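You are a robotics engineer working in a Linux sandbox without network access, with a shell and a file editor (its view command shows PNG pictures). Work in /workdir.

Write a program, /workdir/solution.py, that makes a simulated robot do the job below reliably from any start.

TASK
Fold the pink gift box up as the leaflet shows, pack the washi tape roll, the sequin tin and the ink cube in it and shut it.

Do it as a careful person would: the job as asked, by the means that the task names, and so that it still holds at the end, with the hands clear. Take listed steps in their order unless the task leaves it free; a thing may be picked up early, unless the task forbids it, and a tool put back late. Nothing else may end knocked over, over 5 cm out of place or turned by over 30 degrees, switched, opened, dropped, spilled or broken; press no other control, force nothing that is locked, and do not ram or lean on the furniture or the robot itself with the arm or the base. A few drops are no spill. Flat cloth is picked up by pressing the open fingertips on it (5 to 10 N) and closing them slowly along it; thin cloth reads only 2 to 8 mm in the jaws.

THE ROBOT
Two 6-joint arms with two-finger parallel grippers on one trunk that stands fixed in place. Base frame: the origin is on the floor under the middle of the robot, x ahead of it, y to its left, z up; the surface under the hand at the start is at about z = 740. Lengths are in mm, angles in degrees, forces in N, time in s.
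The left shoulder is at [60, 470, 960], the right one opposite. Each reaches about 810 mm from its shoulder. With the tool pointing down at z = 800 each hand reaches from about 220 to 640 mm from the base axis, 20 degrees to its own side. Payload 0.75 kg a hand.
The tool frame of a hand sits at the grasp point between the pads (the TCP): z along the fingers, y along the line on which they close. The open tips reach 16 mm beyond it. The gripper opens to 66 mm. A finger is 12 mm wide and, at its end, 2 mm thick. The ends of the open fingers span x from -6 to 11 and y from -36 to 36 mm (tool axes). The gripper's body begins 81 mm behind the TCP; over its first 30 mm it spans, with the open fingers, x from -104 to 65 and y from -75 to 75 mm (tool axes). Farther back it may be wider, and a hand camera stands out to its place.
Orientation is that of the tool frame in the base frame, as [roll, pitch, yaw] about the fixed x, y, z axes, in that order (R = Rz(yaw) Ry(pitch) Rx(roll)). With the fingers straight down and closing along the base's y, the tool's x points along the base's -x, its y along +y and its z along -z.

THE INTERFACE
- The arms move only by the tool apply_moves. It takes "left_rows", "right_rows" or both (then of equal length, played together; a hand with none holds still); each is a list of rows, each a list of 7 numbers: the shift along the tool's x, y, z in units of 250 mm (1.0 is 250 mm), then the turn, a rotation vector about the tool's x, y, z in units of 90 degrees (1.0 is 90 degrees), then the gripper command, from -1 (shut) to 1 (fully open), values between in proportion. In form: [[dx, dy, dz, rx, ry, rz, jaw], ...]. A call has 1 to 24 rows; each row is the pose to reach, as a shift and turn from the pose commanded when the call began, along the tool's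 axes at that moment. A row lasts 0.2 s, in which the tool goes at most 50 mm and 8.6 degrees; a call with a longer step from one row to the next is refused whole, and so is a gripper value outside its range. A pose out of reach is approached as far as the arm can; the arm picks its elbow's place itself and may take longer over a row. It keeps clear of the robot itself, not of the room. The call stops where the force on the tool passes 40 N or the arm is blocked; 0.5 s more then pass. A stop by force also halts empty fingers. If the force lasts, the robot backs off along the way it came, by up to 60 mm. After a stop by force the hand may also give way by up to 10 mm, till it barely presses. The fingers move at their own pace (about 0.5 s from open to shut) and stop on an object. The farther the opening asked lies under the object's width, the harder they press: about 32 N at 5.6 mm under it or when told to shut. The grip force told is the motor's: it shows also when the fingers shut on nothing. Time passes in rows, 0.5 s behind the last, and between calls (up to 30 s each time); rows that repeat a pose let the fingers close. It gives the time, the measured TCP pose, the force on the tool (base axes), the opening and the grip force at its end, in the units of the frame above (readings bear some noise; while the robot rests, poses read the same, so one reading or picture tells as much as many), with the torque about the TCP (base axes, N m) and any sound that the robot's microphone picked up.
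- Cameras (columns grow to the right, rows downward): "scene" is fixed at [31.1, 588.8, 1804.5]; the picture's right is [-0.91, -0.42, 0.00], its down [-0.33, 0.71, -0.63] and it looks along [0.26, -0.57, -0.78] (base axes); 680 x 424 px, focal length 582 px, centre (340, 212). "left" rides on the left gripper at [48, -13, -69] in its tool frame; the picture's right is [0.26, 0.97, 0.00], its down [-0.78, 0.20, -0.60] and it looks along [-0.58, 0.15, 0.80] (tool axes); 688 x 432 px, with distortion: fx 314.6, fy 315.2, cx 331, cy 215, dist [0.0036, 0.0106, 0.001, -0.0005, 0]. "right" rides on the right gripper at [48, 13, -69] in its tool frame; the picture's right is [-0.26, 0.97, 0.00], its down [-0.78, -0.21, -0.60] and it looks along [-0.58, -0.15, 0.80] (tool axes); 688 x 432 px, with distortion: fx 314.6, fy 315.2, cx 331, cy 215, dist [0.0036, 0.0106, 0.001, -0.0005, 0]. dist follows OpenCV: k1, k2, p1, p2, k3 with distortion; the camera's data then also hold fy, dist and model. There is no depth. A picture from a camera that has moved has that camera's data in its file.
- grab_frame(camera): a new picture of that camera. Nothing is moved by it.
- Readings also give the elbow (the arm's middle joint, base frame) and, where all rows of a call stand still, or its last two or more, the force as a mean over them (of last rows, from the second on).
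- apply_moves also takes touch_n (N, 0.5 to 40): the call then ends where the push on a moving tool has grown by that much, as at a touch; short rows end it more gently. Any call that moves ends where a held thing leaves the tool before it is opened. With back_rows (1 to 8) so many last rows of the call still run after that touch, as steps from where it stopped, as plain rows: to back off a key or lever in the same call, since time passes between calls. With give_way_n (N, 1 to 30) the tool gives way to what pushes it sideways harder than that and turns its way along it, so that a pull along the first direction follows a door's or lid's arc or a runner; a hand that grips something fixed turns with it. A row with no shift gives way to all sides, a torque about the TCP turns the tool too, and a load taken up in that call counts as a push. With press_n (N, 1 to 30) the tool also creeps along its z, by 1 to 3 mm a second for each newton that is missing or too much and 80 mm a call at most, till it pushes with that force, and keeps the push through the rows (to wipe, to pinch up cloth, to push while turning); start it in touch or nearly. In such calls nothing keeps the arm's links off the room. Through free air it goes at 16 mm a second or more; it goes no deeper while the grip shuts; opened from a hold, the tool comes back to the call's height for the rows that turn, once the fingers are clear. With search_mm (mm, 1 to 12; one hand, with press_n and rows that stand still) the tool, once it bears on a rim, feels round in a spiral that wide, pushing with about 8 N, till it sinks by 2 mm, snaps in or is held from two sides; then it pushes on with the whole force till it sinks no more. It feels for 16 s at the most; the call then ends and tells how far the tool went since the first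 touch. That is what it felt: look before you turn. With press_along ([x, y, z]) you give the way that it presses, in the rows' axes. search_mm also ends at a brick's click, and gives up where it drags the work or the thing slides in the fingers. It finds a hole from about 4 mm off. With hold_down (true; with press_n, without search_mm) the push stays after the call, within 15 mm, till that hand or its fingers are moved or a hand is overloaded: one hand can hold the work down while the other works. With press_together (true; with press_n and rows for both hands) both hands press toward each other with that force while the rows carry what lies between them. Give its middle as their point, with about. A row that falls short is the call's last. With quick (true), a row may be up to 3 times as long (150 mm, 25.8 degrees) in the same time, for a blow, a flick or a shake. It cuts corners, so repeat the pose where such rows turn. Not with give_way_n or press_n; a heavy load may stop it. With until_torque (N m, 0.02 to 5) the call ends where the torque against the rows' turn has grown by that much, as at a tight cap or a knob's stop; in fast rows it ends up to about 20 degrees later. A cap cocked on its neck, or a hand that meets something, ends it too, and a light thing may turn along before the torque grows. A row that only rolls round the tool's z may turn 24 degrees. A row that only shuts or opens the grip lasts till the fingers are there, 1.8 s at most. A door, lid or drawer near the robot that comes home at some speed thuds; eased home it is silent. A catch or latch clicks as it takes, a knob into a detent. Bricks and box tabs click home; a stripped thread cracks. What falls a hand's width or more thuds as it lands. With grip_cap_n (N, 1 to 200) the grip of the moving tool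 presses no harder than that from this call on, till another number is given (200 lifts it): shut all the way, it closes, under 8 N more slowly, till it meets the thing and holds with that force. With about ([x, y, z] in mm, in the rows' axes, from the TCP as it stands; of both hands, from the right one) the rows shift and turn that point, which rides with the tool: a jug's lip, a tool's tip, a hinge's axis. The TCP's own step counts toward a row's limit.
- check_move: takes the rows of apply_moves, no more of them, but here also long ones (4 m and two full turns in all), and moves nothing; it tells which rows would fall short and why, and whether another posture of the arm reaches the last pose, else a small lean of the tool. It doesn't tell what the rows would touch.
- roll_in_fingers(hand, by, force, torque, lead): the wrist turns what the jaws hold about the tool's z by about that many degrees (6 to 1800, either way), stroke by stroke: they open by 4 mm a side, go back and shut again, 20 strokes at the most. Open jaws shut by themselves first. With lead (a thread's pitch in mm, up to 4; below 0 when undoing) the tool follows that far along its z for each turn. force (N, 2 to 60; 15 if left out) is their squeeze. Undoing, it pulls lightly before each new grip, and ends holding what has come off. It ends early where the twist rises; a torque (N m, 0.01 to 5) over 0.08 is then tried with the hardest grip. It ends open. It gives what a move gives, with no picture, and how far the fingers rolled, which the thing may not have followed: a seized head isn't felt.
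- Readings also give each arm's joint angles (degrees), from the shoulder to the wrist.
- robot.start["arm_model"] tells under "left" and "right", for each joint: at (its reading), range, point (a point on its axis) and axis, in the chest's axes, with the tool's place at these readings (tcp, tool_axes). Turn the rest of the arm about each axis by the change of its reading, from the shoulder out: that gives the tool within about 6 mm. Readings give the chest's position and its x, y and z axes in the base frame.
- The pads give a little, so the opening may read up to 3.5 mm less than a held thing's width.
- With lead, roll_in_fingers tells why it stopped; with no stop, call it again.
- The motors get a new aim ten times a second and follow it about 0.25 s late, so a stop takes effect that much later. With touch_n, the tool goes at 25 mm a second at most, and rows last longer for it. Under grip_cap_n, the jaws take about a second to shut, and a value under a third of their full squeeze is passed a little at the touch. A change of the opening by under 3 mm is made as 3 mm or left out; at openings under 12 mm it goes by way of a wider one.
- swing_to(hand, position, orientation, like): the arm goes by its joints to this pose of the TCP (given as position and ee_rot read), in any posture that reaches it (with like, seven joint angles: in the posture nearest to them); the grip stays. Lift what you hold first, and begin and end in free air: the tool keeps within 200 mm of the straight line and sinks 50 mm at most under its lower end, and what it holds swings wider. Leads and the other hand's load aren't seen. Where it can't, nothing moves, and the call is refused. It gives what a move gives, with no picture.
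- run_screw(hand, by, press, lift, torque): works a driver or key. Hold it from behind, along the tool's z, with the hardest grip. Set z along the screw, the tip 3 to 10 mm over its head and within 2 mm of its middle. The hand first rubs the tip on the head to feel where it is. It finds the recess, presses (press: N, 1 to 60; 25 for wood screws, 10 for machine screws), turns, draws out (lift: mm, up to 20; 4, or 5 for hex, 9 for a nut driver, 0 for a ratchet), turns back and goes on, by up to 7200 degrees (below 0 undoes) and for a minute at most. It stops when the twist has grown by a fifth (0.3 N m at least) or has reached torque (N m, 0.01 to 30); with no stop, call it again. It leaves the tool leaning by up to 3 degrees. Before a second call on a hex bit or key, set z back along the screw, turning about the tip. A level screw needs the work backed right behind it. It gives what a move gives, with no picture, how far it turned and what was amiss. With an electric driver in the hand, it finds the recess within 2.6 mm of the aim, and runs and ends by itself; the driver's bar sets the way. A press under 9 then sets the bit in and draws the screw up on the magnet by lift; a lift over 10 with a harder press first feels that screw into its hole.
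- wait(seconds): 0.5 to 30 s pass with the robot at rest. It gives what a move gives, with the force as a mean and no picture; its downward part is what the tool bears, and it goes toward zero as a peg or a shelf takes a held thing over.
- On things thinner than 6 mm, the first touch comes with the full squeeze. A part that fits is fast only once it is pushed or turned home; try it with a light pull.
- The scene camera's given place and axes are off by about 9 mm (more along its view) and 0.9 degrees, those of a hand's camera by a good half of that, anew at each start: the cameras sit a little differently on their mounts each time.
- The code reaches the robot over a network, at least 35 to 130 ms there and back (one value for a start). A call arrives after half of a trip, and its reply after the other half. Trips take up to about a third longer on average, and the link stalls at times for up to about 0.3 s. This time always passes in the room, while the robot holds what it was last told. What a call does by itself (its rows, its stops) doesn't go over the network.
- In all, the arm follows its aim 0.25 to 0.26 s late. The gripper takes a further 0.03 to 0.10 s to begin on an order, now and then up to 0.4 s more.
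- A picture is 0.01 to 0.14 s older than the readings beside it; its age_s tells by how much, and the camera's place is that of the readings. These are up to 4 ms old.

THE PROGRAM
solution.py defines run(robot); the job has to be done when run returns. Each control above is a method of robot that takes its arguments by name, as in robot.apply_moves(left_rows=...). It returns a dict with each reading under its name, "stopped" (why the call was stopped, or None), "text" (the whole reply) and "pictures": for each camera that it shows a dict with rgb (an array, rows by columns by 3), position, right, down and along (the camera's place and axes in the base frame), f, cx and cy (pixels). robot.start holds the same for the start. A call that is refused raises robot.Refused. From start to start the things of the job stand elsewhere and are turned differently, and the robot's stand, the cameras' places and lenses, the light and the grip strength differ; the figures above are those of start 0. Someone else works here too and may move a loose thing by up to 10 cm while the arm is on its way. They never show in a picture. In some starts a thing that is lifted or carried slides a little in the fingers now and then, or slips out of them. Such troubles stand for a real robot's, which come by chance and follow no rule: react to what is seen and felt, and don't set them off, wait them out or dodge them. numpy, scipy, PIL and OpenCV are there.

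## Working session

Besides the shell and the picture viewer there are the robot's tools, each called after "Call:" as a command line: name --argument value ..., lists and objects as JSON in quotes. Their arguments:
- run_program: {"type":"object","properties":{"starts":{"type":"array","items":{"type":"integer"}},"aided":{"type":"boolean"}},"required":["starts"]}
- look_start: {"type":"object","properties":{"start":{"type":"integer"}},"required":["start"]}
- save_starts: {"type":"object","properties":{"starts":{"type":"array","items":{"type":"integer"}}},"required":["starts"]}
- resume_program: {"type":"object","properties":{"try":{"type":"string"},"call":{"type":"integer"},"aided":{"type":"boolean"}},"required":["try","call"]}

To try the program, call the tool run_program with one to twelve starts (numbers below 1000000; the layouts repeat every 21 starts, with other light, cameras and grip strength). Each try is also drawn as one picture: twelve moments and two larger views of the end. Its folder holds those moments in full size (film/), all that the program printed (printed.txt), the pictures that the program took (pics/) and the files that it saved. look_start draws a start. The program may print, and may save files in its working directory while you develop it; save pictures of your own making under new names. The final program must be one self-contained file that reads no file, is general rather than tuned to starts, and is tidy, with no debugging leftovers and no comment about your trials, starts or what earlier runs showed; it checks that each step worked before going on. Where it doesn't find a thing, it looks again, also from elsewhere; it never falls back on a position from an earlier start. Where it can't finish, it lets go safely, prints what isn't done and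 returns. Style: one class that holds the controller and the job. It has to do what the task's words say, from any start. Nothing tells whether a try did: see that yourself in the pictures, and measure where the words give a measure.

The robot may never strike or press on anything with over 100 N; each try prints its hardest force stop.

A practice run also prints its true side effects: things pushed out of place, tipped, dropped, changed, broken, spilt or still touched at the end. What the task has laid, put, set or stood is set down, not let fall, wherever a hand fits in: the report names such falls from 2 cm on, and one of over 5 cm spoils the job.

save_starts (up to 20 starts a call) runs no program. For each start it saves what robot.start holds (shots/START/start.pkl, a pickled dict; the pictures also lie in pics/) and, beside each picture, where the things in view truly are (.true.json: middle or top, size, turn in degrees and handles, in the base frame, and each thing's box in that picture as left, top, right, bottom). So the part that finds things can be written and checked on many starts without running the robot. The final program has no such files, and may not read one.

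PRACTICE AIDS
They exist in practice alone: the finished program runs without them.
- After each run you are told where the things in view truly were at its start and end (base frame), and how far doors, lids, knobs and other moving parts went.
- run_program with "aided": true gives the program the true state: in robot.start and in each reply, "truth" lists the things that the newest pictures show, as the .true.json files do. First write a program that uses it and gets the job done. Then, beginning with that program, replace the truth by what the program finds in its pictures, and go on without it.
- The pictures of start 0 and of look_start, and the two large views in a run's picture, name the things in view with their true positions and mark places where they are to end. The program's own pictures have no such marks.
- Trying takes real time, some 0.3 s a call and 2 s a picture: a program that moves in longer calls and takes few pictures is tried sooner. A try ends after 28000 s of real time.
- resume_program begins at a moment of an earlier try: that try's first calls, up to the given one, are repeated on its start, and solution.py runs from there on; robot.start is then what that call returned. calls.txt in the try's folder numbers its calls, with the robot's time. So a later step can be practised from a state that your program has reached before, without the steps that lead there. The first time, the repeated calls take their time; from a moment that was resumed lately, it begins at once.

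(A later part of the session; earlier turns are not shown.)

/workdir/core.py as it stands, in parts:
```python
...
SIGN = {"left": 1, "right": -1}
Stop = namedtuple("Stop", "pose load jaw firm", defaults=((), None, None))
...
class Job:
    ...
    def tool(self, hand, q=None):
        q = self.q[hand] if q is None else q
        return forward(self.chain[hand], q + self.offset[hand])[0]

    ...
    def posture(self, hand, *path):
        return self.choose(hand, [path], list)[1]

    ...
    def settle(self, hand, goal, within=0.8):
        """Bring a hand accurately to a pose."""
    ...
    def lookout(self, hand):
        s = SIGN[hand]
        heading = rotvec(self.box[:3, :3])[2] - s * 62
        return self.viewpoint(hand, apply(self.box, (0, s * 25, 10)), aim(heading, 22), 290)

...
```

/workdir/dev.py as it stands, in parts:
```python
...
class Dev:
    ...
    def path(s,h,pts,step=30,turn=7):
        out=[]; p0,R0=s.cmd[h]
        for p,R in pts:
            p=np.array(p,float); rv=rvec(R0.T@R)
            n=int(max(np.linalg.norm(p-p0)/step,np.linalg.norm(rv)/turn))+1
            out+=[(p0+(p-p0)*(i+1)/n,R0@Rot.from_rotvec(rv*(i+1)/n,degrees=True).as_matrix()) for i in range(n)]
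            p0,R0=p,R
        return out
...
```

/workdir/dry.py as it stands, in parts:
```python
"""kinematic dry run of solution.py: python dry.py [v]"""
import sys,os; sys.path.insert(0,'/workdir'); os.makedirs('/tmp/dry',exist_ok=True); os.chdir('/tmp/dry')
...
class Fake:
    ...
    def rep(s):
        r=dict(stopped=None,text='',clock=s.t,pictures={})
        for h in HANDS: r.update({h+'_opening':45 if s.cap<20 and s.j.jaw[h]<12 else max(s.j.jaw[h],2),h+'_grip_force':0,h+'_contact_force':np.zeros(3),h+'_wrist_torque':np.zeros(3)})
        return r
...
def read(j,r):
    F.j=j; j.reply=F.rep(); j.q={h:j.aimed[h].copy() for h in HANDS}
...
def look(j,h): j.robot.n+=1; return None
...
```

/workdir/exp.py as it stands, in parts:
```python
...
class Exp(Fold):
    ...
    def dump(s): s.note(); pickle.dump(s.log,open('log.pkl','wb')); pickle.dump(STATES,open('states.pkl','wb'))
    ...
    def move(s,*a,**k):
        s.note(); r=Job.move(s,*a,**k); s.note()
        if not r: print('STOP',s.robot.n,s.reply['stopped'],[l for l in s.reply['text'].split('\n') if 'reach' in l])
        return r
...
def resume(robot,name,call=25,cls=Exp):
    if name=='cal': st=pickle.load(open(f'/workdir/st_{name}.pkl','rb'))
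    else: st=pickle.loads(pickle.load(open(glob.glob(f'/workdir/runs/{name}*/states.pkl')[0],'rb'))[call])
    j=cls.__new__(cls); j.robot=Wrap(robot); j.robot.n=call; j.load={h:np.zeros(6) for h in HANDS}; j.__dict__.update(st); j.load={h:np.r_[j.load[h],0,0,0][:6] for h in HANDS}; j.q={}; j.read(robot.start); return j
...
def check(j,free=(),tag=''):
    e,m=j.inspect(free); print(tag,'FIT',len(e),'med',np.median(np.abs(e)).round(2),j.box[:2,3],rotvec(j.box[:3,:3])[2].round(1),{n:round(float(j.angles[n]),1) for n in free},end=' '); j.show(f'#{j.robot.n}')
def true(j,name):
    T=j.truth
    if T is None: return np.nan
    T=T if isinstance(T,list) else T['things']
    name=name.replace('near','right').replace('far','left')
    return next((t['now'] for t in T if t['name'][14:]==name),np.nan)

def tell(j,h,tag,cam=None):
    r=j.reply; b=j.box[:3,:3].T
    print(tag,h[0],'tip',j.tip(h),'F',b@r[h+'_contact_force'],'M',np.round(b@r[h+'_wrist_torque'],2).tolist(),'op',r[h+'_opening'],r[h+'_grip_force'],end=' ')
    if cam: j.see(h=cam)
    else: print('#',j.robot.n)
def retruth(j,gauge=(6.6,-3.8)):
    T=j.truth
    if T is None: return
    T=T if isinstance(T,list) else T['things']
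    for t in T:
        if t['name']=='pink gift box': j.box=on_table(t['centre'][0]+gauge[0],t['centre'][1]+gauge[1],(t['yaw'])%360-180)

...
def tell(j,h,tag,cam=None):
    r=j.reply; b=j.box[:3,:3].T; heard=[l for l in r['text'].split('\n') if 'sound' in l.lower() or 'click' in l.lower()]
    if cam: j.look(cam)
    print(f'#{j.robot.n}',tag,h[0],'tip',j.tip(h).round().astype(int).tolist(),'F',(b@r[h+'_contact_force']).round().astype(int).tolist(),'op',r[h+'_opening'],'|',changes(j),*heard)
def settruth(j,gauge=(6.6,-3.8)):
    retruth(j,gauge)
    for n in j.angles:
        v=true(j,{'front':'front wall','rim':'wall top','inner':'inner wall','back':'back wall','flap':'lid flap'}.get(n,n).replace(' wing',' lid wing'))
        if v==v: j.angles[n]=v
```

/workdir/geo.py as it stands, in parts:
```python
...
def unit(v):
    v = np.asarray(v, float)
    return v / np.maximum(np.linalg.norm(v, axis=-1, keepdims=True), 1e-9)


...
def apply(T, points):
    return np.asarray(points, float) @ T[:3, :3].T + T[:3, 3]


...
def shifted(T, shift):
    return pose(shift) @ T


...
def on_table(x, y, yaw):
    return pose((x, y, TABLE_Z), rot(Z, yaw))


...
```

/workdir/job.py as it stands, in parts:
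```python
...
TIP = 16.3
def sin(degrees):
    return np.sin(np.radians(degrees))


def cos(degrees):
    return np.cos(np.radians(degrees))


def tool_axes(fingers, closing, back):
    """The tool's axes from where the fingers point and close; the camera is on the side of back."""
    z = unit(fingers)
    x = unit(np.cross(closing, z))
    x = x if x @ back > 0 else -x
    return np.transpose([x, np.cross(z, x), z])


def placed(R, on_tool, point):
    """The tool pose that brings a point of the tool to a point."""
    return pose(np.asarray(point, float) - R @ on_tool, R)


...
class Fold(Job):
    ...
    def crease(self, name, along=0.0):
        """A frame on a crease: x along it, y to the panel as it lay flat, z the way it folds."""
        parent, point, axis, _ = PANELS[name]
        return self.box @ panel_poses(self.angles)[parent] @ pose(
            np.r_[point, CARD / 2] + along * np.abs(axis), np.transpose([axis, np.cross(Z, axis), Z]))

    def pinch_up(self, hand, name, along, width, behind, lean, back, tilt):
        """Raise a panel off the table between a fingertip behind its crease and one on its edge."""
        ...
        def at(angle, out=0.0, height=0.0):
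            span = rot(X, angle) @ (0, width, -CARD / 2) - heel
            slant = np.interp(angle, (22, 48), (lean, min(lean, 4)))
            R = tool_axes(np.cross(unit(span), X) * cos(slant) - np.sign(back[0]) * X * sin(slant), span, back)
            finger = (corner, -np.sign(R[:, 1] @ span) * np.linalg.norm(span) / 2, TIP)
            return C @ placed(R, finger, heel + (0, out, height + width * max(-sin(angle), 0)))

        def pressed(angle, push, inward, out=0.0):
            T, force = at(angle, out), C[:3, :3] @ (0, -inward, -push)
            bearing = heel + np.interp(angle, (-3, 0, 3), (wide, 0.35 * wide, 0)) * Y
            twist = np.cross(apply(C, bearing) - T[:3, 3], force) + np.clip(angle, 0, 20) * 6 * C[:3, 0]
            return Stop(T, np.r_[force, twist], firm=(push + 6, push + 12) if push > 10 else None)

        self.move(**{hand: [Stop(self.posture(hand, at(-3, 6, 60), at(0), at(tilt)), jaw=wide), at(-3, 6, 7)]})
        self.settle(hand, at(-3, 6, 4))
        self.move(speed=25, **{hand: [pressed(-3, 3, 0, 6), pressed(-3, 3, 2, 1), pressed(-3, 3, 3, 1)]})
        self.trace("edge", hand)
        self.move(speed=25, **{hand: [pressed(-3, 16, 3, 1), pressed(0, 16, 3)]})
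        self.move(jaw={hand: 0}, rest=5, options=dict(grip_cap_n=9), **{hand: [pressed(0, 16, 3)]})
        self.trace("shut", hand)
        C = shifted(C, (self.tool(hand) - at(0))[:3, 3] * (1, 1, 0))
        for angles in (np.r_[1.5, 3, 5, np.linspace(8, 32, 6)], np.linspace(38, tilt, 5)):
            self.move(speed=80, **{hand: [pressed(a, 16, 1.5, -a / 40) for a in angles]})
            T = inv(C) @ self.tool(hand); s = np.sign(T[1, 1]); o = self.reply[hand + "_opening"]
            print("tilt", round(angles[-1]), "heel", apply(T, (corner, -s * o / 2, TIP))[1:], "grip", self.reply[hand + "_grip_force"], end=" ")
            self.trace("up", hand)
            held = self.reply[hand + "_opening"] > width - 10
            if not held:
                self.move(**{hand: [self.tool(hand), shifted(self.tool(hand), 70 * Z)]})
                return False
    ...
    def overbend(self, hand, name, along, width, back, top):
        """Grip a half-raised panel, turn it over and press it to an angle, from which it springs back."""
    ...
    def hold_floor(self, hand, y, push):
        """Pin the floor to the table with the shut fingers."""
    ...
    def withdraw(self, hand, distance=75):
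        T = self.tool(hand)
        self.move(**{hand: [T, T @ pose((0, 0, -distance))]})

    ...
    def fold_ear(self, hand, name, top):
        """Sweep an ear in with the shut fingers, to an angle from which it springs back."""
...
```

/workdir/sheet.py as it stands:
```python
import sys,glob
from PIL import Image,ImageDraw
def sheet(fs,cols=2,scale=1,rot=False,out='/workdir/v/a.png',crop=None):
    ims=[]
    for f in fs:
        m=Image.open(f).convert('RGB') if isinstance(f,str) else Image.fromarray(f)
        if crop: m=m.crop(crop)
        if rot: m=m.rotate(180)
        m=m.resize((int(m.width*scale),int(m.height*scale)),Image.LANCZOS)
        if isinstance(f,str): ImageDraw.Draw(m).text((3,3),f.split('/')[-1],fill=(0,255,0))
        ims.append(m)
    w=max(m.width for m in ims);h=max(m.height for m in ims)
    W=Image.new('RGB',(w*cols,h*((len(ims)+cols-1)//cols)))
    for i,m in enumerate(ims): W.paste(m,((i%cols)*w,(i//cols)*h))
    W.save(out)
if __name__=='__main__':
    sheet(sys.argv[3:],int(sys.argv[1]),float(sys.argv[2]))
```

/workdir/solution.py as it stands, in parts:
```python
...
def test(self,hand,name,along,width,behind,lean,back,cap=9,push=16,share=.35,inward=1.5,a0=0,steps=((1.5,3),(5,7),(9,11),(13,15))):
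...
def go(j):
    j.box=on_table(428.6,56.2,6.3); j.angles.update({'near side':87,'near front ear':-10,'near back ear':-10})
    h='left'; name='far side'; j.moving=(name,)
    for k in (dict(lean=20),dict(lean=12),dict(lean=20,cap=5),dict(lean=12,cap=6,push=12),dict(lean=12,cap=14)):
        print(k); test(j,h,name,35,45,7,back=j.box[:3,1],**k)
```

Call:
resume_program --try "037_start3" --call 72 --aided true

```text
start 3: the program ran to its end; ended at 275 s after 91 calls; force stops 0; side effects: gift box lid is still touched; picture: runs/044_start3/film.png
truly, at the start (base frame, mm): pink gift box middle [416.0, 35.0, 741.0], turned 179.0 degrees; washi tape roll middle [380.0, -333.0, 750.0], turned -89.0 degrees; pink gift box inside top [416.0, 33.0, 743.0], turned 179.0 degrees; sequin tin middle [453.0, -317.0, 750.0], turned -84.0 degrees; ink cube middle [537.0, -336.0, 750.0], turned -82.0 degrees; pink gift box right side middle [312.0, 37.0, 741.0], turned to 0.0 degrees (shut 90.0, open 0.0); price board middle [409.0, -487.0, 777.0], turned -90.0 degrees; ball nut middle [329.0, -455.0, 752.0], turned -90.0 degrees; pink gift box right front ear middle [314.0, 134.0, 741.0], turned to -0.0 degrees (shut 90.0, open 0.0); pink gift box lid flap middle [411.0, -233.0, 741.0], turned to 0.0 degrees (shut 90.0, open 0.0); pink gift box front wall middle [418.0, 129.0, 741.0], turned to -0.0 degrees (shut 90.0, open 0.0); pink gift box right back ear middle [310.0, -57.0, 741.0], turned to 0.0 degrees (shut 90.0, open 0.0); header sign middle [489.0, -487.0, 779.0], turned -90.0 degrees; pink gift box wall top middle [419.0, 155.0, 741.0], turned to -0.0 degrees (shut 90.0, open 0.0); pink gift box back wall middle [414.0, -59.0,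 741.0], turned to -0.0 degrees (shut 90.0, open 0.0); stand post middle [574.0, -452.0, 835.0], turned -90.0 degrees
truly, at the end (base frame, mm): pink gift box middle [402.0, 62.0, 741.0], turned -168.0 degrees; washi tape roll middle [380.0, -333.0, 750.0], turned -89.0 degrees; pink gift box inside top [402.0, 60.0, 743.0], turned -168.0 degrees; sequin tin middle [453.0, -317.0, 750.0], turned -84.0 degrees; ink cube middle [537.0, -336.0, 750.0], turned -82.0 degrees; pink gift box lid middle [440.0, -117.0, 741.0], turned to 0.1 degrees (shut 90.0, open 0.0); pink gift box left side middle [504.0, 83.0, 742.0], turned to 0.8 degrees (shut 90.0, open 0.0); pink gift box left front ear middle [484.0, 178.0, 742.0], turned to 0.1 degrees (shut 90.0, open 0.0); pink gift box lid flap middle [457.0, -200.0, 742.0], turned to 0.3 degrees (shut 90.0, open 0.0); pink gift box back wall middle [421.0, -30.0, 741.0], turned to -0.1 degrees (shut 90.0, open 0.0); pink gift box right lid wing middle [348.0, -139.0, 742.0], turned to 0.5 degrees (shut 90.0, open 0.0); pink gift box left lid wing middle [532.0, -101.0, 742.0], turned to 0.3 degrees (shut 90.0, open 0.0); pink gift box right back ear middle [336.0, -47.0, 764.0], turned to -10.4 degrees (shut 90.0, open 0.0); pink gift box front wall middle [382.0, 154.0, 742.0], turned to 0.1 degrees (shut 90.0, open 0.0); pink gift box left back ear middle [523.0, -8.0, 742.0], turned to 0.1 degrees (shut 90.0, open 0.0); pink gift box wall top middle [377.0, 180.0, 742.0], turned to 0.3 degrees (shut 90.0, open 0.0)
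truly, parts that move: pink gift box right side turns from 90 (shut) to 0 (open) degrees: 0 at the start, 0 to 0 on the way, 0 at the end; pink gift box right front ear turns from 90 (shut) to 0 (open) degrees: -0 at the start, -10.3 to -0 on the way, -10.3 at the end; pink gift box lid flap turns from 90 (shut) to 0 (open) degrees: 0 at the start, 0 to 0.3 on the way, 0.3 at the end; pink gift box front wall turns from 90 (shut) to 0 (open) degrees: -0 at the start, -0 to 0.1 on the way, 0.1 at the end; pink gift box right back ear turns from 90 (shut) to 0 (open) degrees: 0 at the start, -10.5 to 0 on the way, -10.4 at the end; pink gift box wall top turns from 90 (shut) to 0 (open) degrees: -0 at the start, -0 to 0.3 on the way, 0.3 at the end; pink gift box back wall turns from 90 (shut) to 0 (open) degrees: -0 at the start, -0.1 to -0 on the way, -0.1 at the end; pink gift box lid turns from 90 (shut) to 0 (open) degrees: 0.1 at the start, 0 to 0.1 on the way, 0.1 at the end
{'lean': 20}
pre:0.2/0.3 o51.0 g0 A-0.5 F28 | shut:0.2/0.3 o50.7 g7 A-0.5 F28 | 3:3.6/3.9 o50.4 g8 A-0.3 F23 | 7:7.0/7.4 o50.4 g7 A-0.2 F22 | 11:10.3/10.3 o50.1 g7 A-0.3 F23 | 15:13.5/13.8 o50.1 g8 A-0.1 F22 | 
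{'lean': 12}
pre:0.6/0.0 o52.1 g1 A-0.4 F24 | shut:0.7/0.1 o51.8 g7 A-0.5 F23 | 3:4.3/3.5 o51.5 g7 A-0.6 F19 | 7:7.9/7.1 o51.5 g8 A-0.5 F21 | 11:10.9/10.3 o51.2 g8 A-0.3 F21 | 15:14.7/13.9 o51.0 g8 A-0.3 F20 | 
{'lean': 20, 'cap': 5}
pre:0.8/0.3 o52.4 g0 A-0.5 F25 | shut:0.8/0.4 o52.1 g5 A-0.5 F26 | 3:4.5/4.2 o51.8 g6 A-0.3 F19 | 7:7.7/7.3 o51.8 g4 A-0.3 F19 | 11:11.2/10.8 o51.5 g4 A-0.2 F19 | 15:14.6/14.4 o51.2 g4 A-0.1 F20 | 
{'lean': 12, 'cap': 6, 'push': 12}
pre:1.3/0.1 o53.5 g2 A-0.4 F17 | shut:1.1/0.0 o52.4 g4 A-0.4 F18 | 3:3.9/3.2 o52.1 g6 A-0.3 F16 | 7:7.5/6.6 o52.1 g5 A-0.5 F17 | 11:11.1/10.3 o51.8 g5 A-0.3 F17 | 15:14.8/13.8 o51.8 g5 A-0.3 F16 | 
{'lean': 12, 'cap': 14}
pre:0.7/-0.2 o51.5 g1 A-0.6 F24 | shut:0.7/-0.1 o50.7 g12 A-0.6 F24 | 3:4.1/3.8 o50.4 g12 A-0.2 F20 | 7:7.8/7.5 o50.4 g12 A-0.1 F19 | 11:10.8/10.4 o50.1 g12 A-0.3 F20 | 15:14.4/14.2 o50.1 g11 A0.1 F19 |
```

```bash
cd /workdir && python - <<'E'
s=open('solution.py').read()
i=s.index("    for k in (dict(lean=20)")
s=s[:i]+"""    for k in (dict(lean=20,steps=[(1.5,3,5,8,12.8,17)]),dict(lean=20,steps=[np.arange(1.5,17.1,1.5)]),dict(lean=20,cap=6,steps=[(1.5,3,5,8,12.8,17)]),
        dict(lean=20,cap=7,steps=[np.arange(1.5,15.1,1.5),(16.5,18,19.5),(21,22.5,24),(26,28,30),(33,36,39),(42,45,48)])):
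        print({a:b for a,b in k.items() if a!='steps'}); test(j,h,name,35,45,7,back=j.box[:3,1],**k)
"""
open('solution.py','w').write(s)
E
python dry.py
```

```text
dry ok 70
```

Call:
resume_program --try "037_start3" --call 72 --aided true

```text
start 3: the program ran to its end; ended at 246 s after 61 calls; force stops 0; side effects: gift box lid is still touched; picture: runs/045_start3/film.png
truly, at the start (base frame, mm): pink gift box middle [416.0, 35.0, 741.0], turned 179.0 degrees; washi tape roll middle [380.0, -333.0, 750.0], turned -89.0 degrees; pink gift box inside top [416.0, 33.0, 743.0], turned 179.0 degrees; sequin tin middle [453.0, -317.0, 750.0], turned -84.0 degrees; ink cube middle [537.0, -336.0, 750.0], turned -82.0 degrees; pink gift box right side middle [312.0, 37.0, 741.0], turned to 0.0 degrees (shut 90.0, open 0.0); price board middle [409.0, -487.0, 777.0], turned -90.0 degrees; ball nut middle [329.0, -455.0, 752.0], turned -90.0 degrees; pink gift box right front ear middle [314.0, 134.0, 741.0], turned to -0.0 degrees (shut 90.0, open 0.0); pink gift box lid flap middle [411.0, -233.0, 741.0], turned to 0.0 degrees (shut 90.0, open 0.0); pink gift box front wall middle [418.0, 129.0, 741.0], turned to -0.0 degrees (shut 90.0, open 0.0); pink gift box right back ear middle [310.0, -57.0, 741.0], turned to 0.0 degrees (shut 90.0, open 0.0); header sign middle [489.0, -487.0, 779.0], turned -90.0 degrees; pink gift box wall top middle [419.0, 155.0, 741.0], turned to -0.0 degrees (shut 90.0, open 0.0); pink gift box back wall middle [414.0, -59.0, 741.0], turned to -0.0 degrees (shut 90.0, open 0.0); stand post middle [574.0, -452.0, 835.0], turned -90.0 degrees
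truly, at the end (base frame, mm): pink gift box middle [401.0, 62.0, 742.0], turned -168.0 degrees; washi tape roll middle [380.0, -333.0, 750.0], turned -89.0 degrees; pink gift box inside top [401.0, 60.0, 743.0], turned -168.0 degrees; sequin tin middle [453.0, -317.0, 750.0], turned -84.0 degrees; ink cube middle [537.0, -336.0, 750.0], turned -82.0 degrees; pink gift box lid middle [439.0, -117.0, 741.0], turned to 0.1 degrees (shut 90.0, open 0.0); pink gift box left side middle [502.0, 84.0, 749.0], turned to 18.3 degrees (shut 90.0, open 0.0); pink gift box left front ear middle [481.0, 178.0, 749.0], turned to 0.1 degrees (shut 90.0, open 0.0); pink gift box lid flap middle [457.0, -200.0, 742.0], turned to 0.3 degrees (shut 90.0, open 0.0); pink gift box back wall middle [421.0, -30.0, 741.0], turned to -0.1 degrees (shut 90.0, open 0.0); pink gift box right lid wing middle [348.0, -139.0, 742.0], turned to 0.6 degrees (shut 90.0, open 0.0); pink gift box left lid wing middle [532.0, -100.0, 742.0], turned to 0.3 degrees (shut 90.0, open 0.0); pink gift box right back ear middle [335.0, -47.0, 764.0], turned to -10.4 degrees (shut 90.0, open 0.0); pink gift box front wall middle [381.0, 154.0, 742.0], turned to 0.1 degrees (shut 90.0, open 0.0); pink gift box left back ear middle [521.0, -8.0, 749.0], turned to 0.1 degrees (shut 90.0, open 0.0); pink gift box wall top middle [376.0, 180.0, 742.0], turned to 0.3 degrees (shut 90.0, open 0.0)
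truly, parts that move: pink gift box right side turns from 90 (shut) to 0 (open) degrees: 0 at the start, 0 to 0 on the way, 0 at the end; pink gift box right front ear turns from 90 (shut) to 0 (open) degrees: -0 at the start, -10.3 to -0 on the way, -10.3 at the end; pink gift box lid flap turns from 90 (shut) to 0 (open) degrees: 0 at the start, 0 to 0.3 on the way, 0.3 at the end; pink gift box front wall turns from 90 (shut) to 0 (open) degrees: -0 at the start, -0 to 0.1 on the way, 0.1 at the end; pink gift box right back ear turns from 90 (shut) to 0 (open) degrees: 0 at the start, -10.5 to 0 on the way, -10.4 at the end; pink gift box wall top turns from 90 (shut) to 0 (open) degrees: -0 at the start, -0 to 0.3 on the way, 0.3 at the end; pink gift box back wall turns from 90 (shut) to 0 (open) degrees: -0 at the start, -0.1 to -0 on the way, -0.1 at the end; pink gift box lid turns from 90 (shut) to 0 (open) degrees: 0.1 at the start, 0 to 0.1 on the way, 0.1 at the end
{'lean': 20}
pre:0.1/-0.0 o51.0 g0 A-0.7 F26 | shut:0.2/0.0 o50.7 g8 A-0.7 F25 | 17:15.6/15.8 o49.8 g8 A0.0 F20 | 
{'lean': 20}
pre:2.4/0.3 o51.8 g0 A-0.3 F26 | shut:2.4/0.4 o51.2 g8 A-0.3 F27 | 16.5:17.1/15.4 o50.7 g7 A0.1 F22 | 
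{'lean': 20, 'cap': 6}
pre:3.4/0.2 o52.4 g1 A-0.6 F22 | shut:3.4/0.1 o52.4 g6 A-0.6 F22 | 17:18.8/15.9 o51.5 g4 A0.2 F19 | 
{'lean': 20, 'cap': 7}
pre:5.5/0.3 o52.4 g1 A-0.4 F24 | shut:5.5/0.4 o52.1 g6 A-0.4 F24 | 15.0:19.6/14.4 o51.2 g6 A0.1 F21 | 19.5:23.7/18.5 o51.0 g6 A0.0 F22 | 24:28.2/23.1 o50.7 g6 A0.4 F23 | 30:34.5/29.6 o50.1 g6 A0.6 F23 | 39:44.3/39.2 o49.0 g6 A0.8 F30 | 48:50.4/45.2 o45.9 g6 A0.8 F22 |
```

```bash
cd /workdir
python - <<'E'
s=open('job.py').read()
s=s.replace("slant = np.interp(angle, (22, 48), (lean, min(lean, 4)))","slant = np.interp(angle, (30, 56), (lean, min(lean, 6)))")
s=s.replace("options=dict(grip_cap_n=9), **{hand: [pressed(0, 16, 3)]})","options=dict(grip_cap_n=8), **{hand: [pressed(0, 16, 3)]})")
s=s.replace("for angles in (np.r_[1.5, 3, 5, np.linspace(8, 32, 6)], np.linspace(38, tilt, 5)):","for angles in (np.arange(1.5, 16, 1.5), np.arange(17, 30, 2), np.arange(31, 42, 2), np.linspace(43, tilt, 7)):")
open('job.py','w').write(s)
E
cat > solution.py <<'E'
import sys; sys.path.insert(0,'/workdir')
from exp import *
def run(robot):
    j=resume(robot,'037',72)
    try: go(j)
    finally: j.dump()
def go(j):
    fake=j.robot.start.get('fake')
    j.trace=lambda t,*hs:[tell(j,k,t,k) for k in hs]
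    def peek(h):
        j.move(**{h:[Stop(j.posture(h,j.lookout(h)),jaw=66)]}); tell(j,h,'peek',h); settruth(j)
    j.box=on_table(428.6,56.2,6.3); j.angles.update({'near side':87,'near front ear':-10,'near back ear':-10})
    h='left'; name='far side'
    back=j.box[:3,1]; j.moving=(name,)
    for k in range(3):
        ok=j.pinch_up(h,name,35,45,7,20,back,58); peek(h)
        if ok: break
    else: return
    j.trace=lambda *a:0
    j.overbend(h,name,42,45,back,152); peek(h)
    if j.angles[name]<70: return
    j.angles.update({'far front ear':-10,'far back ear':-10})
    j.withdraw('right')
    for hand,other,end,top in (('left','right','front',140),('right','left','back',156)):
        j.move(**{hand:[j.posture(hand,j.lookout(hand))]})
        j.hold_floor(other,-SIGN[hand]*40,14)
        for side in ('near','far'):
            j.moving=(f'{side} {end} ear',)
            j.fold_ear(hand,f'{side} {end} ear',top); peek(hand)
            if true(j,f'{side} {end} ear')<30: return
        j.withdraw(other)
    check(j)
E
python dry.py
```

```text
! far side slant 38 [  22.3   62.7   46.  -135.2  -72.3  111.9]
dry ok 168
```

Call:
resume_program --try "037_start3" --call 72 --aided true

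```text
start 3: the program ran to its end; ended at 414 s after 139 calls; force stops 0; side effects: none; picture: runs/046_start3/film.png
truly, at the start (base frame, mm): pink gift box middle [416.0, 35.0, 741.0], turned 179.0 degrees; washi tape roll middle [380.0, -333.0, 750.0], turned -89.0 degrees; pink gift box inside top [416.0, 33.0, 743.0], turned 179.0 degrees; sequin tin middle [453.0, -317.0, 750.0], turned -84.0 degrees; ink cube middle [537.0, -336.0, 750.0], turned -82.0 degrees; pink gift box right side middle [312.0, 37.0, 741.0], turned to 0.0 degrees (shut 90.0, open 0.0); price board middle [409.0, -487.0, 777.0], turned -90.0 degrees; ball nut middle [329.0, -455.0, 752.0], turned -90.0 degrees; pink gift box right front ear middle [314.0, 134.0, 741.0], turned to -0.0 degrees (shut 90.0, open 0.0); pink gift box lid flap middle [411.0, -233.0, 741.0], turned to 0.0 degrees (shut 90.0, open 0.0); pink gift box front wall middle [418.0, 129.0, 741.0], turned to -0.0 degrees (shut 90.0, open 0.0); pink gift box right back ear middle [310.0, -57.0, 741.0], turned to 0.0 degrees (shut 90.0, open 0.0); header sign middle [489.0, -487.0, 779.0], turned -90.0 degrees; pink gift box wall top middle [419.0, 155.0, 741.0], turned to -0.0 degrees (shut 90.0, open 0.0); pink gift box back wall middle [414.0, -59.0, 741.0], turned to -0.0 degrees (shut 90.0, open 0.0); stand post middle [574.0, -452.0, 835.0], turned -90.0 degrees
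truly, at the end (base frame, mm): pink gift box middle [403.0, 60.0, 742.0], turned -170.0 degrees; washi tape roll middle [380.0, -333.0, 750.0], turned -89.0 degrees; pink gift box inside top [403.0, 58.0, 743.0], turned -170.0 degrees; sequin tin middle [453.0, -317.0, 750.0], turned -84.0 degrees; ink cube middle [537.0, -336.0, 750.0], turned -82.0 degrees; pink gift box right front ear middle [333.0, 122.0, 769.0], turned to 80.1 degrees (shut 90.0, open 0.0); pink gift box right back ear middle [354.0, -18.0, 768.0], turned to 89.4 degrees (shut 90.0, open 0.0); pink gift box right lid wing middle [341.0, -140.0, 742.0], turned to 0.5 degrees (shut 90.0, open 0.0); pink gift box wall top middle [382.0, 178.0, 742.0], turned to 0.2 degrees (shut 90.0, open 0.0); pink gift box inner wall middle [378.0, 203.0, 742.0], turned to -0.0 degrees (shut 90.0, open 0.0); pink gift box back wall middle [419.0, -33.0, 742.0], turned to -0.0 degrees (shut 90.0, open 0.0); pink gift box front wall middle [387.0, 153.0, 742.0], turned to 0.2 degrees (shut 90.0, open 0.0); pink gift box lid middle [434.0, -121.0, 742.0], turned to 0.0 degrees (shut 90.0, open 0.0); pink gift box right side middle [318.0, 45.0, 764.0], turned to 78.8 degrees (shut 90.0, open 0.0); pink gift box left front ear middle [467.0, 145.0, 777.0], turned to 79.8 degrees (shut 90.0, open 0.0); pink gift box left back ear middle [494.0, 3.0, 775.0], turned to 82.4 degrees (shut 90.0, open 0.0)
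truly, parts that move: pink gift box right side turns from 90 (shut) to 0 (open) degrees: 0 at the start, 0 to 92.2 on the way, 78.8 at the end; pink gift box right front ear turns from 90 (shut) to 0 (open) degrees: -0 at the start, -10.3 to 154.6 on the way, 80.1 at the end; pink gift box lid flap turns from 90 (shut) to 0 (open) degrees: 0 at the start, 0 to 0.3 on the way, 0.3 at the end; pink gift box front wall turns from 90 (shut) to 0 (open) degrees: -0 at the start, -0 to 0.4 on the way, 0.2 at the end; pink gift box right back ear turns from 90 (shut) to 0 (open) degrees: 0 at the start, -10.5 to 172 on the way, 89.4 at the end; pink gift box wall top turns from 90 (shut) to 0 (open) degrees: -0 at the start, -0 to 0.3 on the way, 0.2 at the end; pink gift box back wall turns from 90 (shut) to 0 (open) degrees: -0 at the start, -0.1 to 0.1 on the way, -0 at the end; pink gift box lid turns from 90 (shut) to 0 (open) degrees: 0.1 at the start, -0.1 to 0.1 on the way, 0 at the end
#79 edge l tip [101, 34, 5] F [12, -7, -2] op 52.9 | nBE=-10 box(422, 60, 6, 0)
#82 shut l tip [99, 39, 3] F [10, -6, 26] op 51.5 |  box(421, 60, 7, 0)
tilt 15 heel [-10.8   1.1] grip 1.4 #84 up l tip [80, 42, 6] F [-3, 1, 31] op 22.1 |  box(417, 61, 8, 0)
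#87 peek l tip [-70, 128, 160] F [5, -6, -1] op 64.1 | nFE=-10 box(419, 61, 7, 0)
#94 edge l tip [101, 33, 5] F [9, -5, -1] op 52.6 | 
#97 shut l tip [100, 37, 3] F [11, -7, 26] op 52.1 |  box(418, 61, 7, 0)
tilt 15 heel [-9.8  1.5] grip 8.2 #99 up l tip [96, 39, 9] F [14, -12, 20] op 51.2 | fS=14 box(416, 61, 8, 0)
tilt 29 heel [-11.6   1.8] grip 7.1 #101 up l tip [92, 41, 14] F [13, -13, 25] op 50.4 | fS=28 box(414, 61, 8, 0)
tilt 41 heel [-4.3  1.7] grip 8.8 #103 up l tip [76, 37, 4] F [-3, 1, 15] op 0.0 | fS=10 box(420, 61, 7, 0)
#106 peek l tip [-72, 127, 160] F [3, -5, -1] op 65.0 | 
#113 edge l tip [102, 33, 5] F [12, -6, 0] op 52.6 | 
#116 shut l tip [99, 35, 3] F [12, -9, 26] op 51.5 |  box(419, 61, 7, 0)
tilt 15 heel [-10.1   1.3] grip 7.1 #118 up l tip [94, 38, 8] F [14, -13, 21] op 50.7 | fS=24 box(416, 62, 8, 0)
tilt 29 heel [-12.5   2.1] grip 7.4 #120 up l tip [90, 39, 14] F [15, -15, 22] op 49.3 | fS=38 box(414, 62, 8, 0)
tilt 41 heel [-10.9   2.2] grip 6.2 #122 up l tip [88, 39, 17] F [-2, 3, 24] op 46.8 | fS=50 box(414, 62, 9, 0)
tilt 58 heel [-4.3  2.4] grip 8.0 #124 up l tip [89, 39, 19] F [3, 1, 21] op 41.2 | fS=60 box(414, 62, 8, 0)
#129 peek l tip [-73, 127, 159] F [5, -5, 0] op 64.4 |  box(414, 62, 9, 0)
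! far side slant 24 [ 25.3  65.2  36.2  31.9  85.4 -56.5]
#142 peek l tip [-72, 127, 161] F [3, -5, -1] op 65.8 |  box(405, 62, 11, 0)
#159 peek l tip [-73, 127, 157] F [1, 1, -5] op 66.1 | nS=83 fS=82 nFE=80 box(405, 64, 11, 0)
#173 peek l tip [-71, 126, 158] F [3, -6, -1] op 66.1 | fS=75 fFE=80
#191 peek r tip [-73, -127, 159] F [5, 3, -2] op 65.8 | nS=79 nBE=89 box(405, 61, 12, 0)
#207 peek r tip [-74, -127, 160] F [6, 5, -3] op 64.4 | fS=44 fBE=82 box(403, 59, 10, 0)
 FIT 483 med 0.57 [410.1  55.9] 9.3 {} #211 TRUTH [([403.0, 60.0, 742.0], 10.0, 0)] {'right front ear': 80.1, 'right back ear': 89.4, 'right side': 78.8, 'left front ear': 79.8, 'left back ear': 82.4}
```

```bash
cd /workdir && python - <<'E'
from exp import *
for r,calls in (('044',(79,80,82)),('045',(79,80,82)),('046',(78,80,81,83,96,115)),('043',(77,80))):
    S=pickle.load(open(glob.glob(f'runs/{r}*/states.pkl')[0],'rb'))
    for c in calls:
        if c in S:
            s=pickle.loads(S[c]); print(r,c,s['aimed']['left'],(s['order']['left']-s['aimed']['left']).round(2).tolist(),s['lead']['left'].round(2).tolist(),s['load']['left'].round())
print(s['offset'])
E
sed -n 72,86p runs/046_start3/calls.txt | cut -c1-200; sed -n 72,86p runs/045_start3/calls.txt | cut -c1-200
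```

```text
044 79 [ 32.4  57.   57.7  20.8  58.9 -61.4] [0.91, 2.96, 2.82, -3.39, 1.21, -0.28] [0.13, -0.8, 0.45, -0.2, -0.2, -0.2] [ -3.  -0. -29. -21. -95.   6.]
044 80 [ 32.4  57.   57.7  20.8  58.9 -61.4] [0.91, 2.96, 2.82, -3.39, 1.21, -0.28] [0.13, -0.8, 0.45, -0.2, -0.2, -0.2] [ -3.  -0. -29. -21. -95.   6.]
044 82 [ 32.4  57.   57.7  20.8  58.9 -61.4] [0.91, 2.96, 2.82, -3.39, 1.21, -0.28] [0.13, -0.8, 0.45, -0.2, -0.2, -0.2] [ -3.  -0. -29. -21. -95.   6.]
045 79 [ 32.4  57.   57.7  20.8  58.9 -61.4] [0.91, 2.96, 2.82, -3.39, 1.21, -0.28] [0.13, -0.8, 0.45, -0.2, -0.2, -0.2] [ -3.  -0. -29. -21. -95.   6.]
045 80 [ 32.4  57.   57.7  20.8  58.9 -61.4] [0.91, 2.96, 2.82, -3.39, 1.21, -0.28] [0.13, -0.8, 0.45, -0.2, -0.2, -0.2] [ -3.  -0. -29. -21. -95.   6.]
045 82 [ 32.4  57.   57.7  20.8  58.9 -61.4] [0.91, 2.96, 2.82, -3.39, 1.21, -0.28] [0.13, -0.8, 0.45, -0.2, -0.2, -0.2] [ -3.  -0. -29. -21. -95.   6.]
046 78 [ 31.7  59.   53.7  21.8  63.1 -61. ] [0.91, -0.3, 0.88, 0.52, 0.8, -0.07] [0.13, -0.8, 0.45, 0.2, -0.2, -0.2] [ -3.  -0.  -3. -19. 121.   6.]
046 80 [ 32.4  57.   57.7  20.8  58.9 -61.4] [0.91, 2.96, 2.82, -3.39, 1.21, -0.28] [0.13, -0.8, 0.45, -0.2, -0.2, -0.2] [ -3.  -0. -29. -21. -95.   6.]
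046 81 [ 32.4  57.   57.7  20.8  58.9 -61.4] [0.91, 2.96, 2.82, -3.39, 1.21, -0.28] [0.13, -0.8, 0.45, -0.2, -0.2, -0.2] [ -3.  -0. -29. -21. -95.   6.]
046 83 [ 35.1  48.1  75.2  14.1  39.3 -60.6] [0.51, 2.86, 2.8, -2.17, 2.2, -0.16] [0.13, -0.8, 0.45, -0.2, -0.2, 0.2] [  -1.   -0.  -30.   14. -410.    3.]
046 96 [ 32.4  55.9  60.   20.9  57.5 -61.1] [0.92, 2.94, 2.81, -3.34, 1.22, -0.28] [0.13, -0.8, 0.45, -0.2, -0.2, -0.2] [ -3.  -0. -29. -20. -95.   6.]
046 115 [ 32.4  56.1  59.6  20.9  57.7 -61.1] [0.92, 2.94, 2.81, -3.34, 1.22, -0.28] [0.13, -0.8, 0.45, -0.2, -0.2, -0.2] [ -3.  -0. -29. -20. -95.   6.]
043 77 [ 31.7  59.   53.7  21.8  63.1 -61. ] [0.91, -0.3, 0.88, 0.52, 0.8, -0.07] [0.13, -0.8, 0.45, 0.2, -0.2, -0.2] [ -3.  -0.  -3. -19. 121.   6.]
043 80 [ 32.4  57.   57.7  20.8  58.9 -61.4] [0.91, 2.96, 2.82, -3.39, 1.21, -0.28] [0.13, -0.8, 0.45, -0.2, -0.2, -0.2] [ -3.  -0. -29. -21. -95.   6.]
{'left': array([ 0.3,  0.3, -0.3,  0.2, -2.1,  0.6]), 'right': array([ 0.1,  0.1, -0.1, -2. , -0.7, -0.4])}
72 135.6 s grab_frame
73 138.9 s apply_moves
74 139.8 s apply_moves
75 140.9 s apply_moves
76 141.8 s apply_moves
77 142.9 s apply_moves
78 144.5 s apply_moves
79 144.6 s grab_frame
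80 147.4 s apply_moves
81 154.6 s apply_moves
82 154.7 s grab_frame
83 159.0 s apply_moves
84 159.1 s grab_frame
85 162.2 s apply_moves
86 164.6 s apply_moves
72 135.6 s grab_frame
73 138.7 s apply_moves
74 139.7 s apply_moves
75 140.7 s apply_moves
76 141.7 s apply_moves
77 142.7 s apply_moves
78 144.8 s apply_moves
79 147.6 s apply_moves
80 147.7 s grab_frame
81 154.9 s apply_moves
82 155.0 s grab_frame
83 158.2 s apply_moves
84 158.3 s grab_frame
85 161.3 s apply_moves
86 162.6 s apply_moves
```

```bash
cd /workdir && ls runs/046_start3/pics | head -20; ls runs/045_start3/pics | head -8
```

```text
097_left.json
097_left.png
105_left.json
105_left.png
109_left.json
109_left.png
111_left.json
111_left.png
115_left.json
115_left.png
123_left.json
123_left.png
127_left.json
127_left.png
129_left.json
129_left.png
131_left.json
131_left.png
134_left.json
134_left.png
097_left.json
097_left.png
106_left.json
106_left.png
109_left.json
109_left.png
111_left.json
111_left.png
```

```bash
cd /workdir && python sheet.py 2 1 runs/046_start3/pics/{097,105,109,123}_left.png runs/045_start3/pics/{097,106}_left.png
```

```text
(no output)
```

View /workdir/v/a.png

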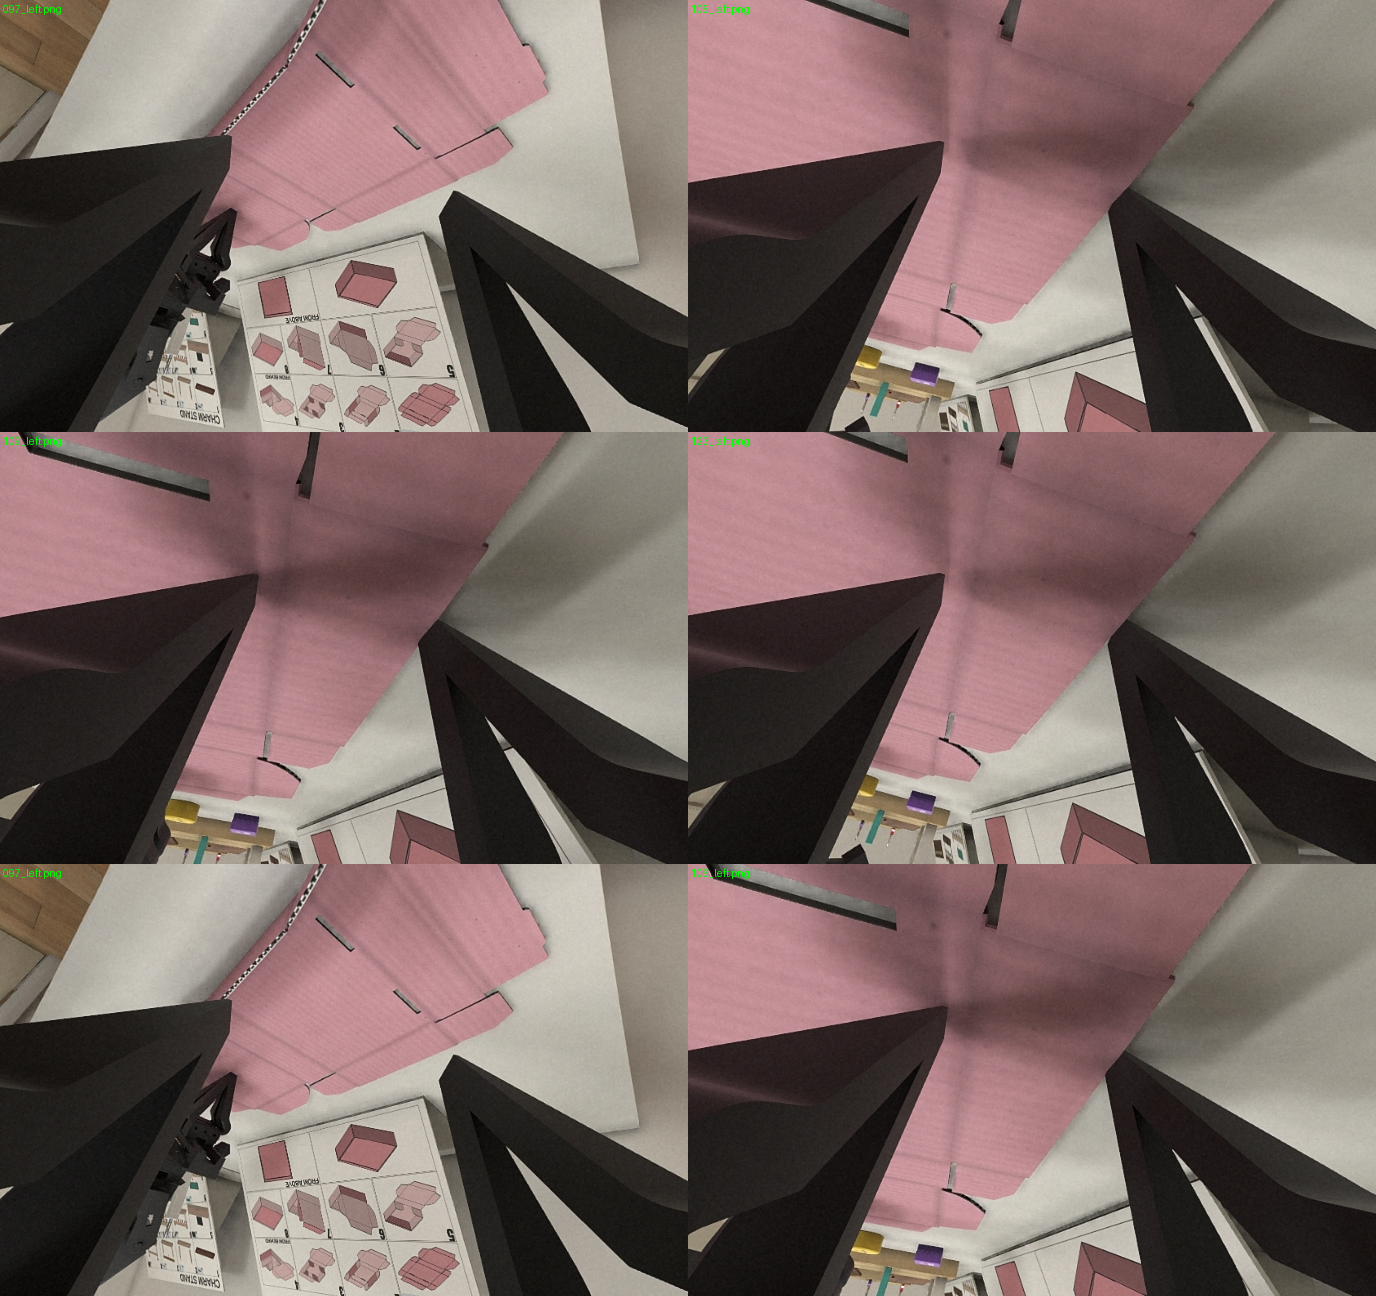

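```bash
cd /workdir && python - <<'E'
from sheet import *
fs=['runs/046_start3/pics/%s_left.png'%k for k in ('105','109','127')]+['runs/045_start3/pics/%s_left.png'%k for k in ('106','109')]+['runs/044_start3/pics/109_left.png']
sheet(fs,3,5,crop=(390,160,480,240))
E
```

```text
(no output)
```

View /workdir/v/a.png

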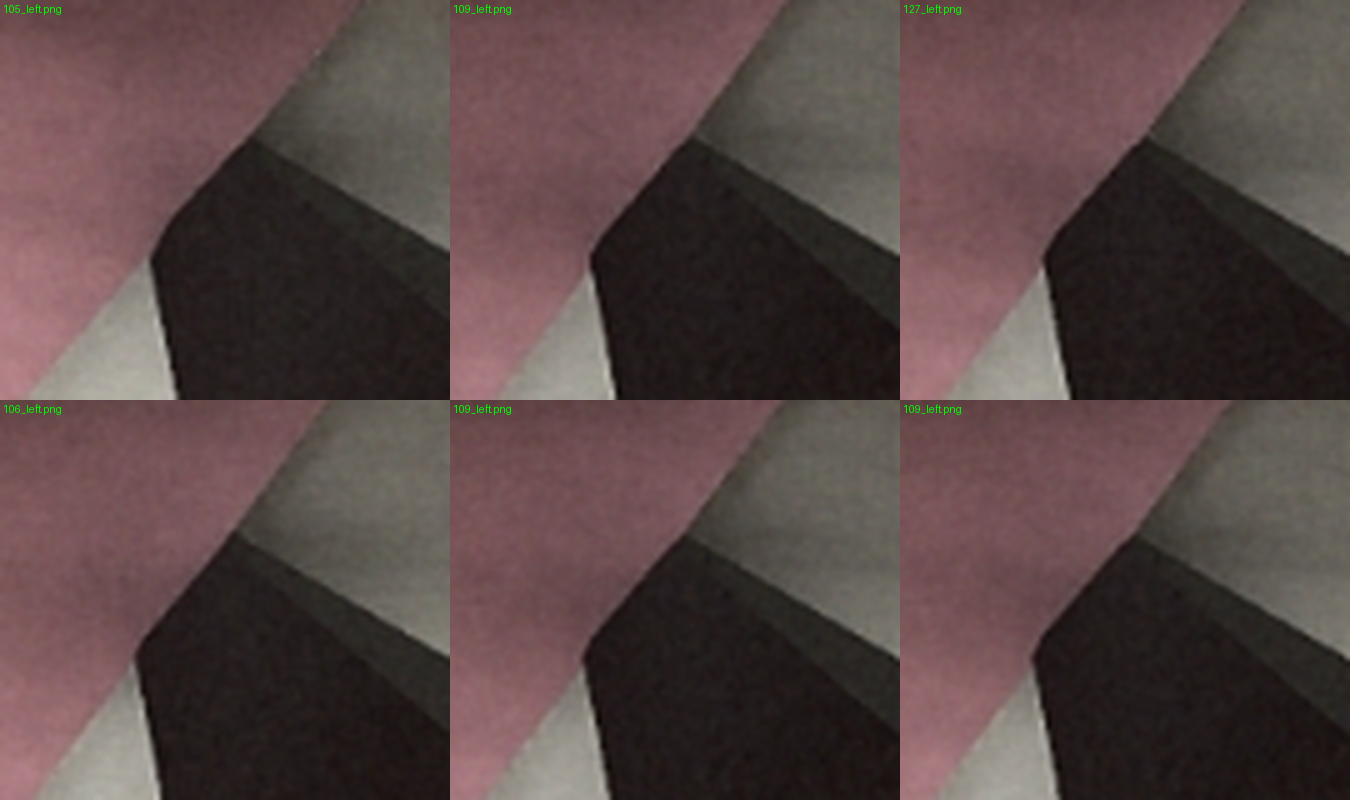

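```bash
cd /workdir && cp solution.py s_ears.py && cat > solution.py <<'E'
import sys; sys.path.insert(0,'/workdir')
from exp import *
def run(robot):
    j=resume(robot,'046',81)
    try: go(j)
    finally: j.dump()
def test(self,hand,name,along,width,behind,lean,back,cap=9,push=16,share=.35,inward=1.5,a0=0,steps=((1.5,3),(5,7),(9,11),(13,15)),skip=False,extra=0,out=1):
    C = self.crease(name, along)
    back = C[:3, :3].T @ back
    heel, wide = np.array([0, -behind, CARD / 2]), width + behind
    corner = 8 if lean else 3
    def at(angle, out=0.0, height=0.0):
        span = rot(X, angle) @ (0, width, -CARD / 2) - heel
        R = tool_axes(np.cross(unit(span), X) * cos(lean) - np.sign(back[0]) * X * sin(lean), span, back)
        finger = (corner, -np.sign(R[:, 1] @ span) * np.linalg.norm(span) / 2, TIP)
        return C @ placed(R, finger, heel + (0, out, height + width * max(-sin(angle), 0)))
    def pressed(angle, push, inward, out=0.0):
        T, force = at(angle, out), C[:3, :3] @ (0, -inward, -push)
        bearing = heel + np.interp(angle, (-3, 0, 3), (wide, share * wide, 0)) * Y
        twist = np.cross(apply(C, bearing) - T[:3, 3], force) + np.clip(angle, 0, 20) * 6 * C[:3, 0]
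        return Stop(T, np.r_[force, twist], firm=(push + 6, push + 12) if push > 10 else None)
    def rep(tag):
        self.look(hand); retruth(self); T=inv(self.crease(name,along))@self.tool(hand); s=np.sign(T[1,1]); o=self.reply[hand+'_opening']
        A,B=apply(T,(corner,-s*o/2,TIP)),apply(T,(corner,s*o/2,TIP))
        print(f"{tag}:{true(self,name):.1f}/{np.degrees(np.arctan2(B[2]+1.5,B[1])):.1f} o{o:.1f} g{self.reply[hand+'_grip_force']:.0f} A{A[2]-1.5:.1f} F{self.reply[hand+'_contact_force'][2]:.0f}",end=' | ')
        return o
    if not skip:
        self.move(**{hand: [Stop(self.posture(hand, at(-3, 6, 30), at(0), at(40)), jaw=wide+extra), at(-3, 6, 7)]})
        self.settle(hand, at(-3, 6, 4))
        self.move(speed=25, **{hand: [pressed(-3, 3, 0, 6), pressed(-3, 3, 2, out), pressed(-3, 3, 3, out)]})
        self.move(speed=25, **{hand: [pressed(-3, push, 3, out), pressed(a0, push, 3)]})
        self.move(jaw={hand: 0}, rest=2, options=dict(grip_cap_n=cap), **{hand: [pressed(a0, push, 3)]})
    rep('shut')
    C = shifted(C, (self.tool(hand) - at(a0))[:3, 3] * (1, 1, 0))
    for angles in steps:
        self.move(speed=80, **{hand: [pressed(a, push, inward, -a / 40) for a in angles]})
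        if rep(angles[-1])<width-10: break
    print()
    self.move(**{hand: [pressed(5,8,0),Stop(at(3,0,3),jaw=wide+8), at(0,0,30)]})
def go(j):
    h='left'; name='far side'; j.moving=(name,)
    test(j,h,name,35,45,7,20,back=j.box[:3,1],cap=8,skip=True,steps=[(1.5,3),(4.5,6),(7.5,9),(10.5,12)])
    for k in (dict(extra=2),dict(extra=2,share=.6),dict(extra=2,out=-1),dict(extra=0),dict(extra=3,cap=11)):
        print(k,end=' '); test(j,h,name,35,45,7,20,back=j.box[:3,1],**{'cap':8,**k},steps=[np.arange(1.5,12.1,1.5)])
E
python dry.py
```

```text
dry ok 72
```

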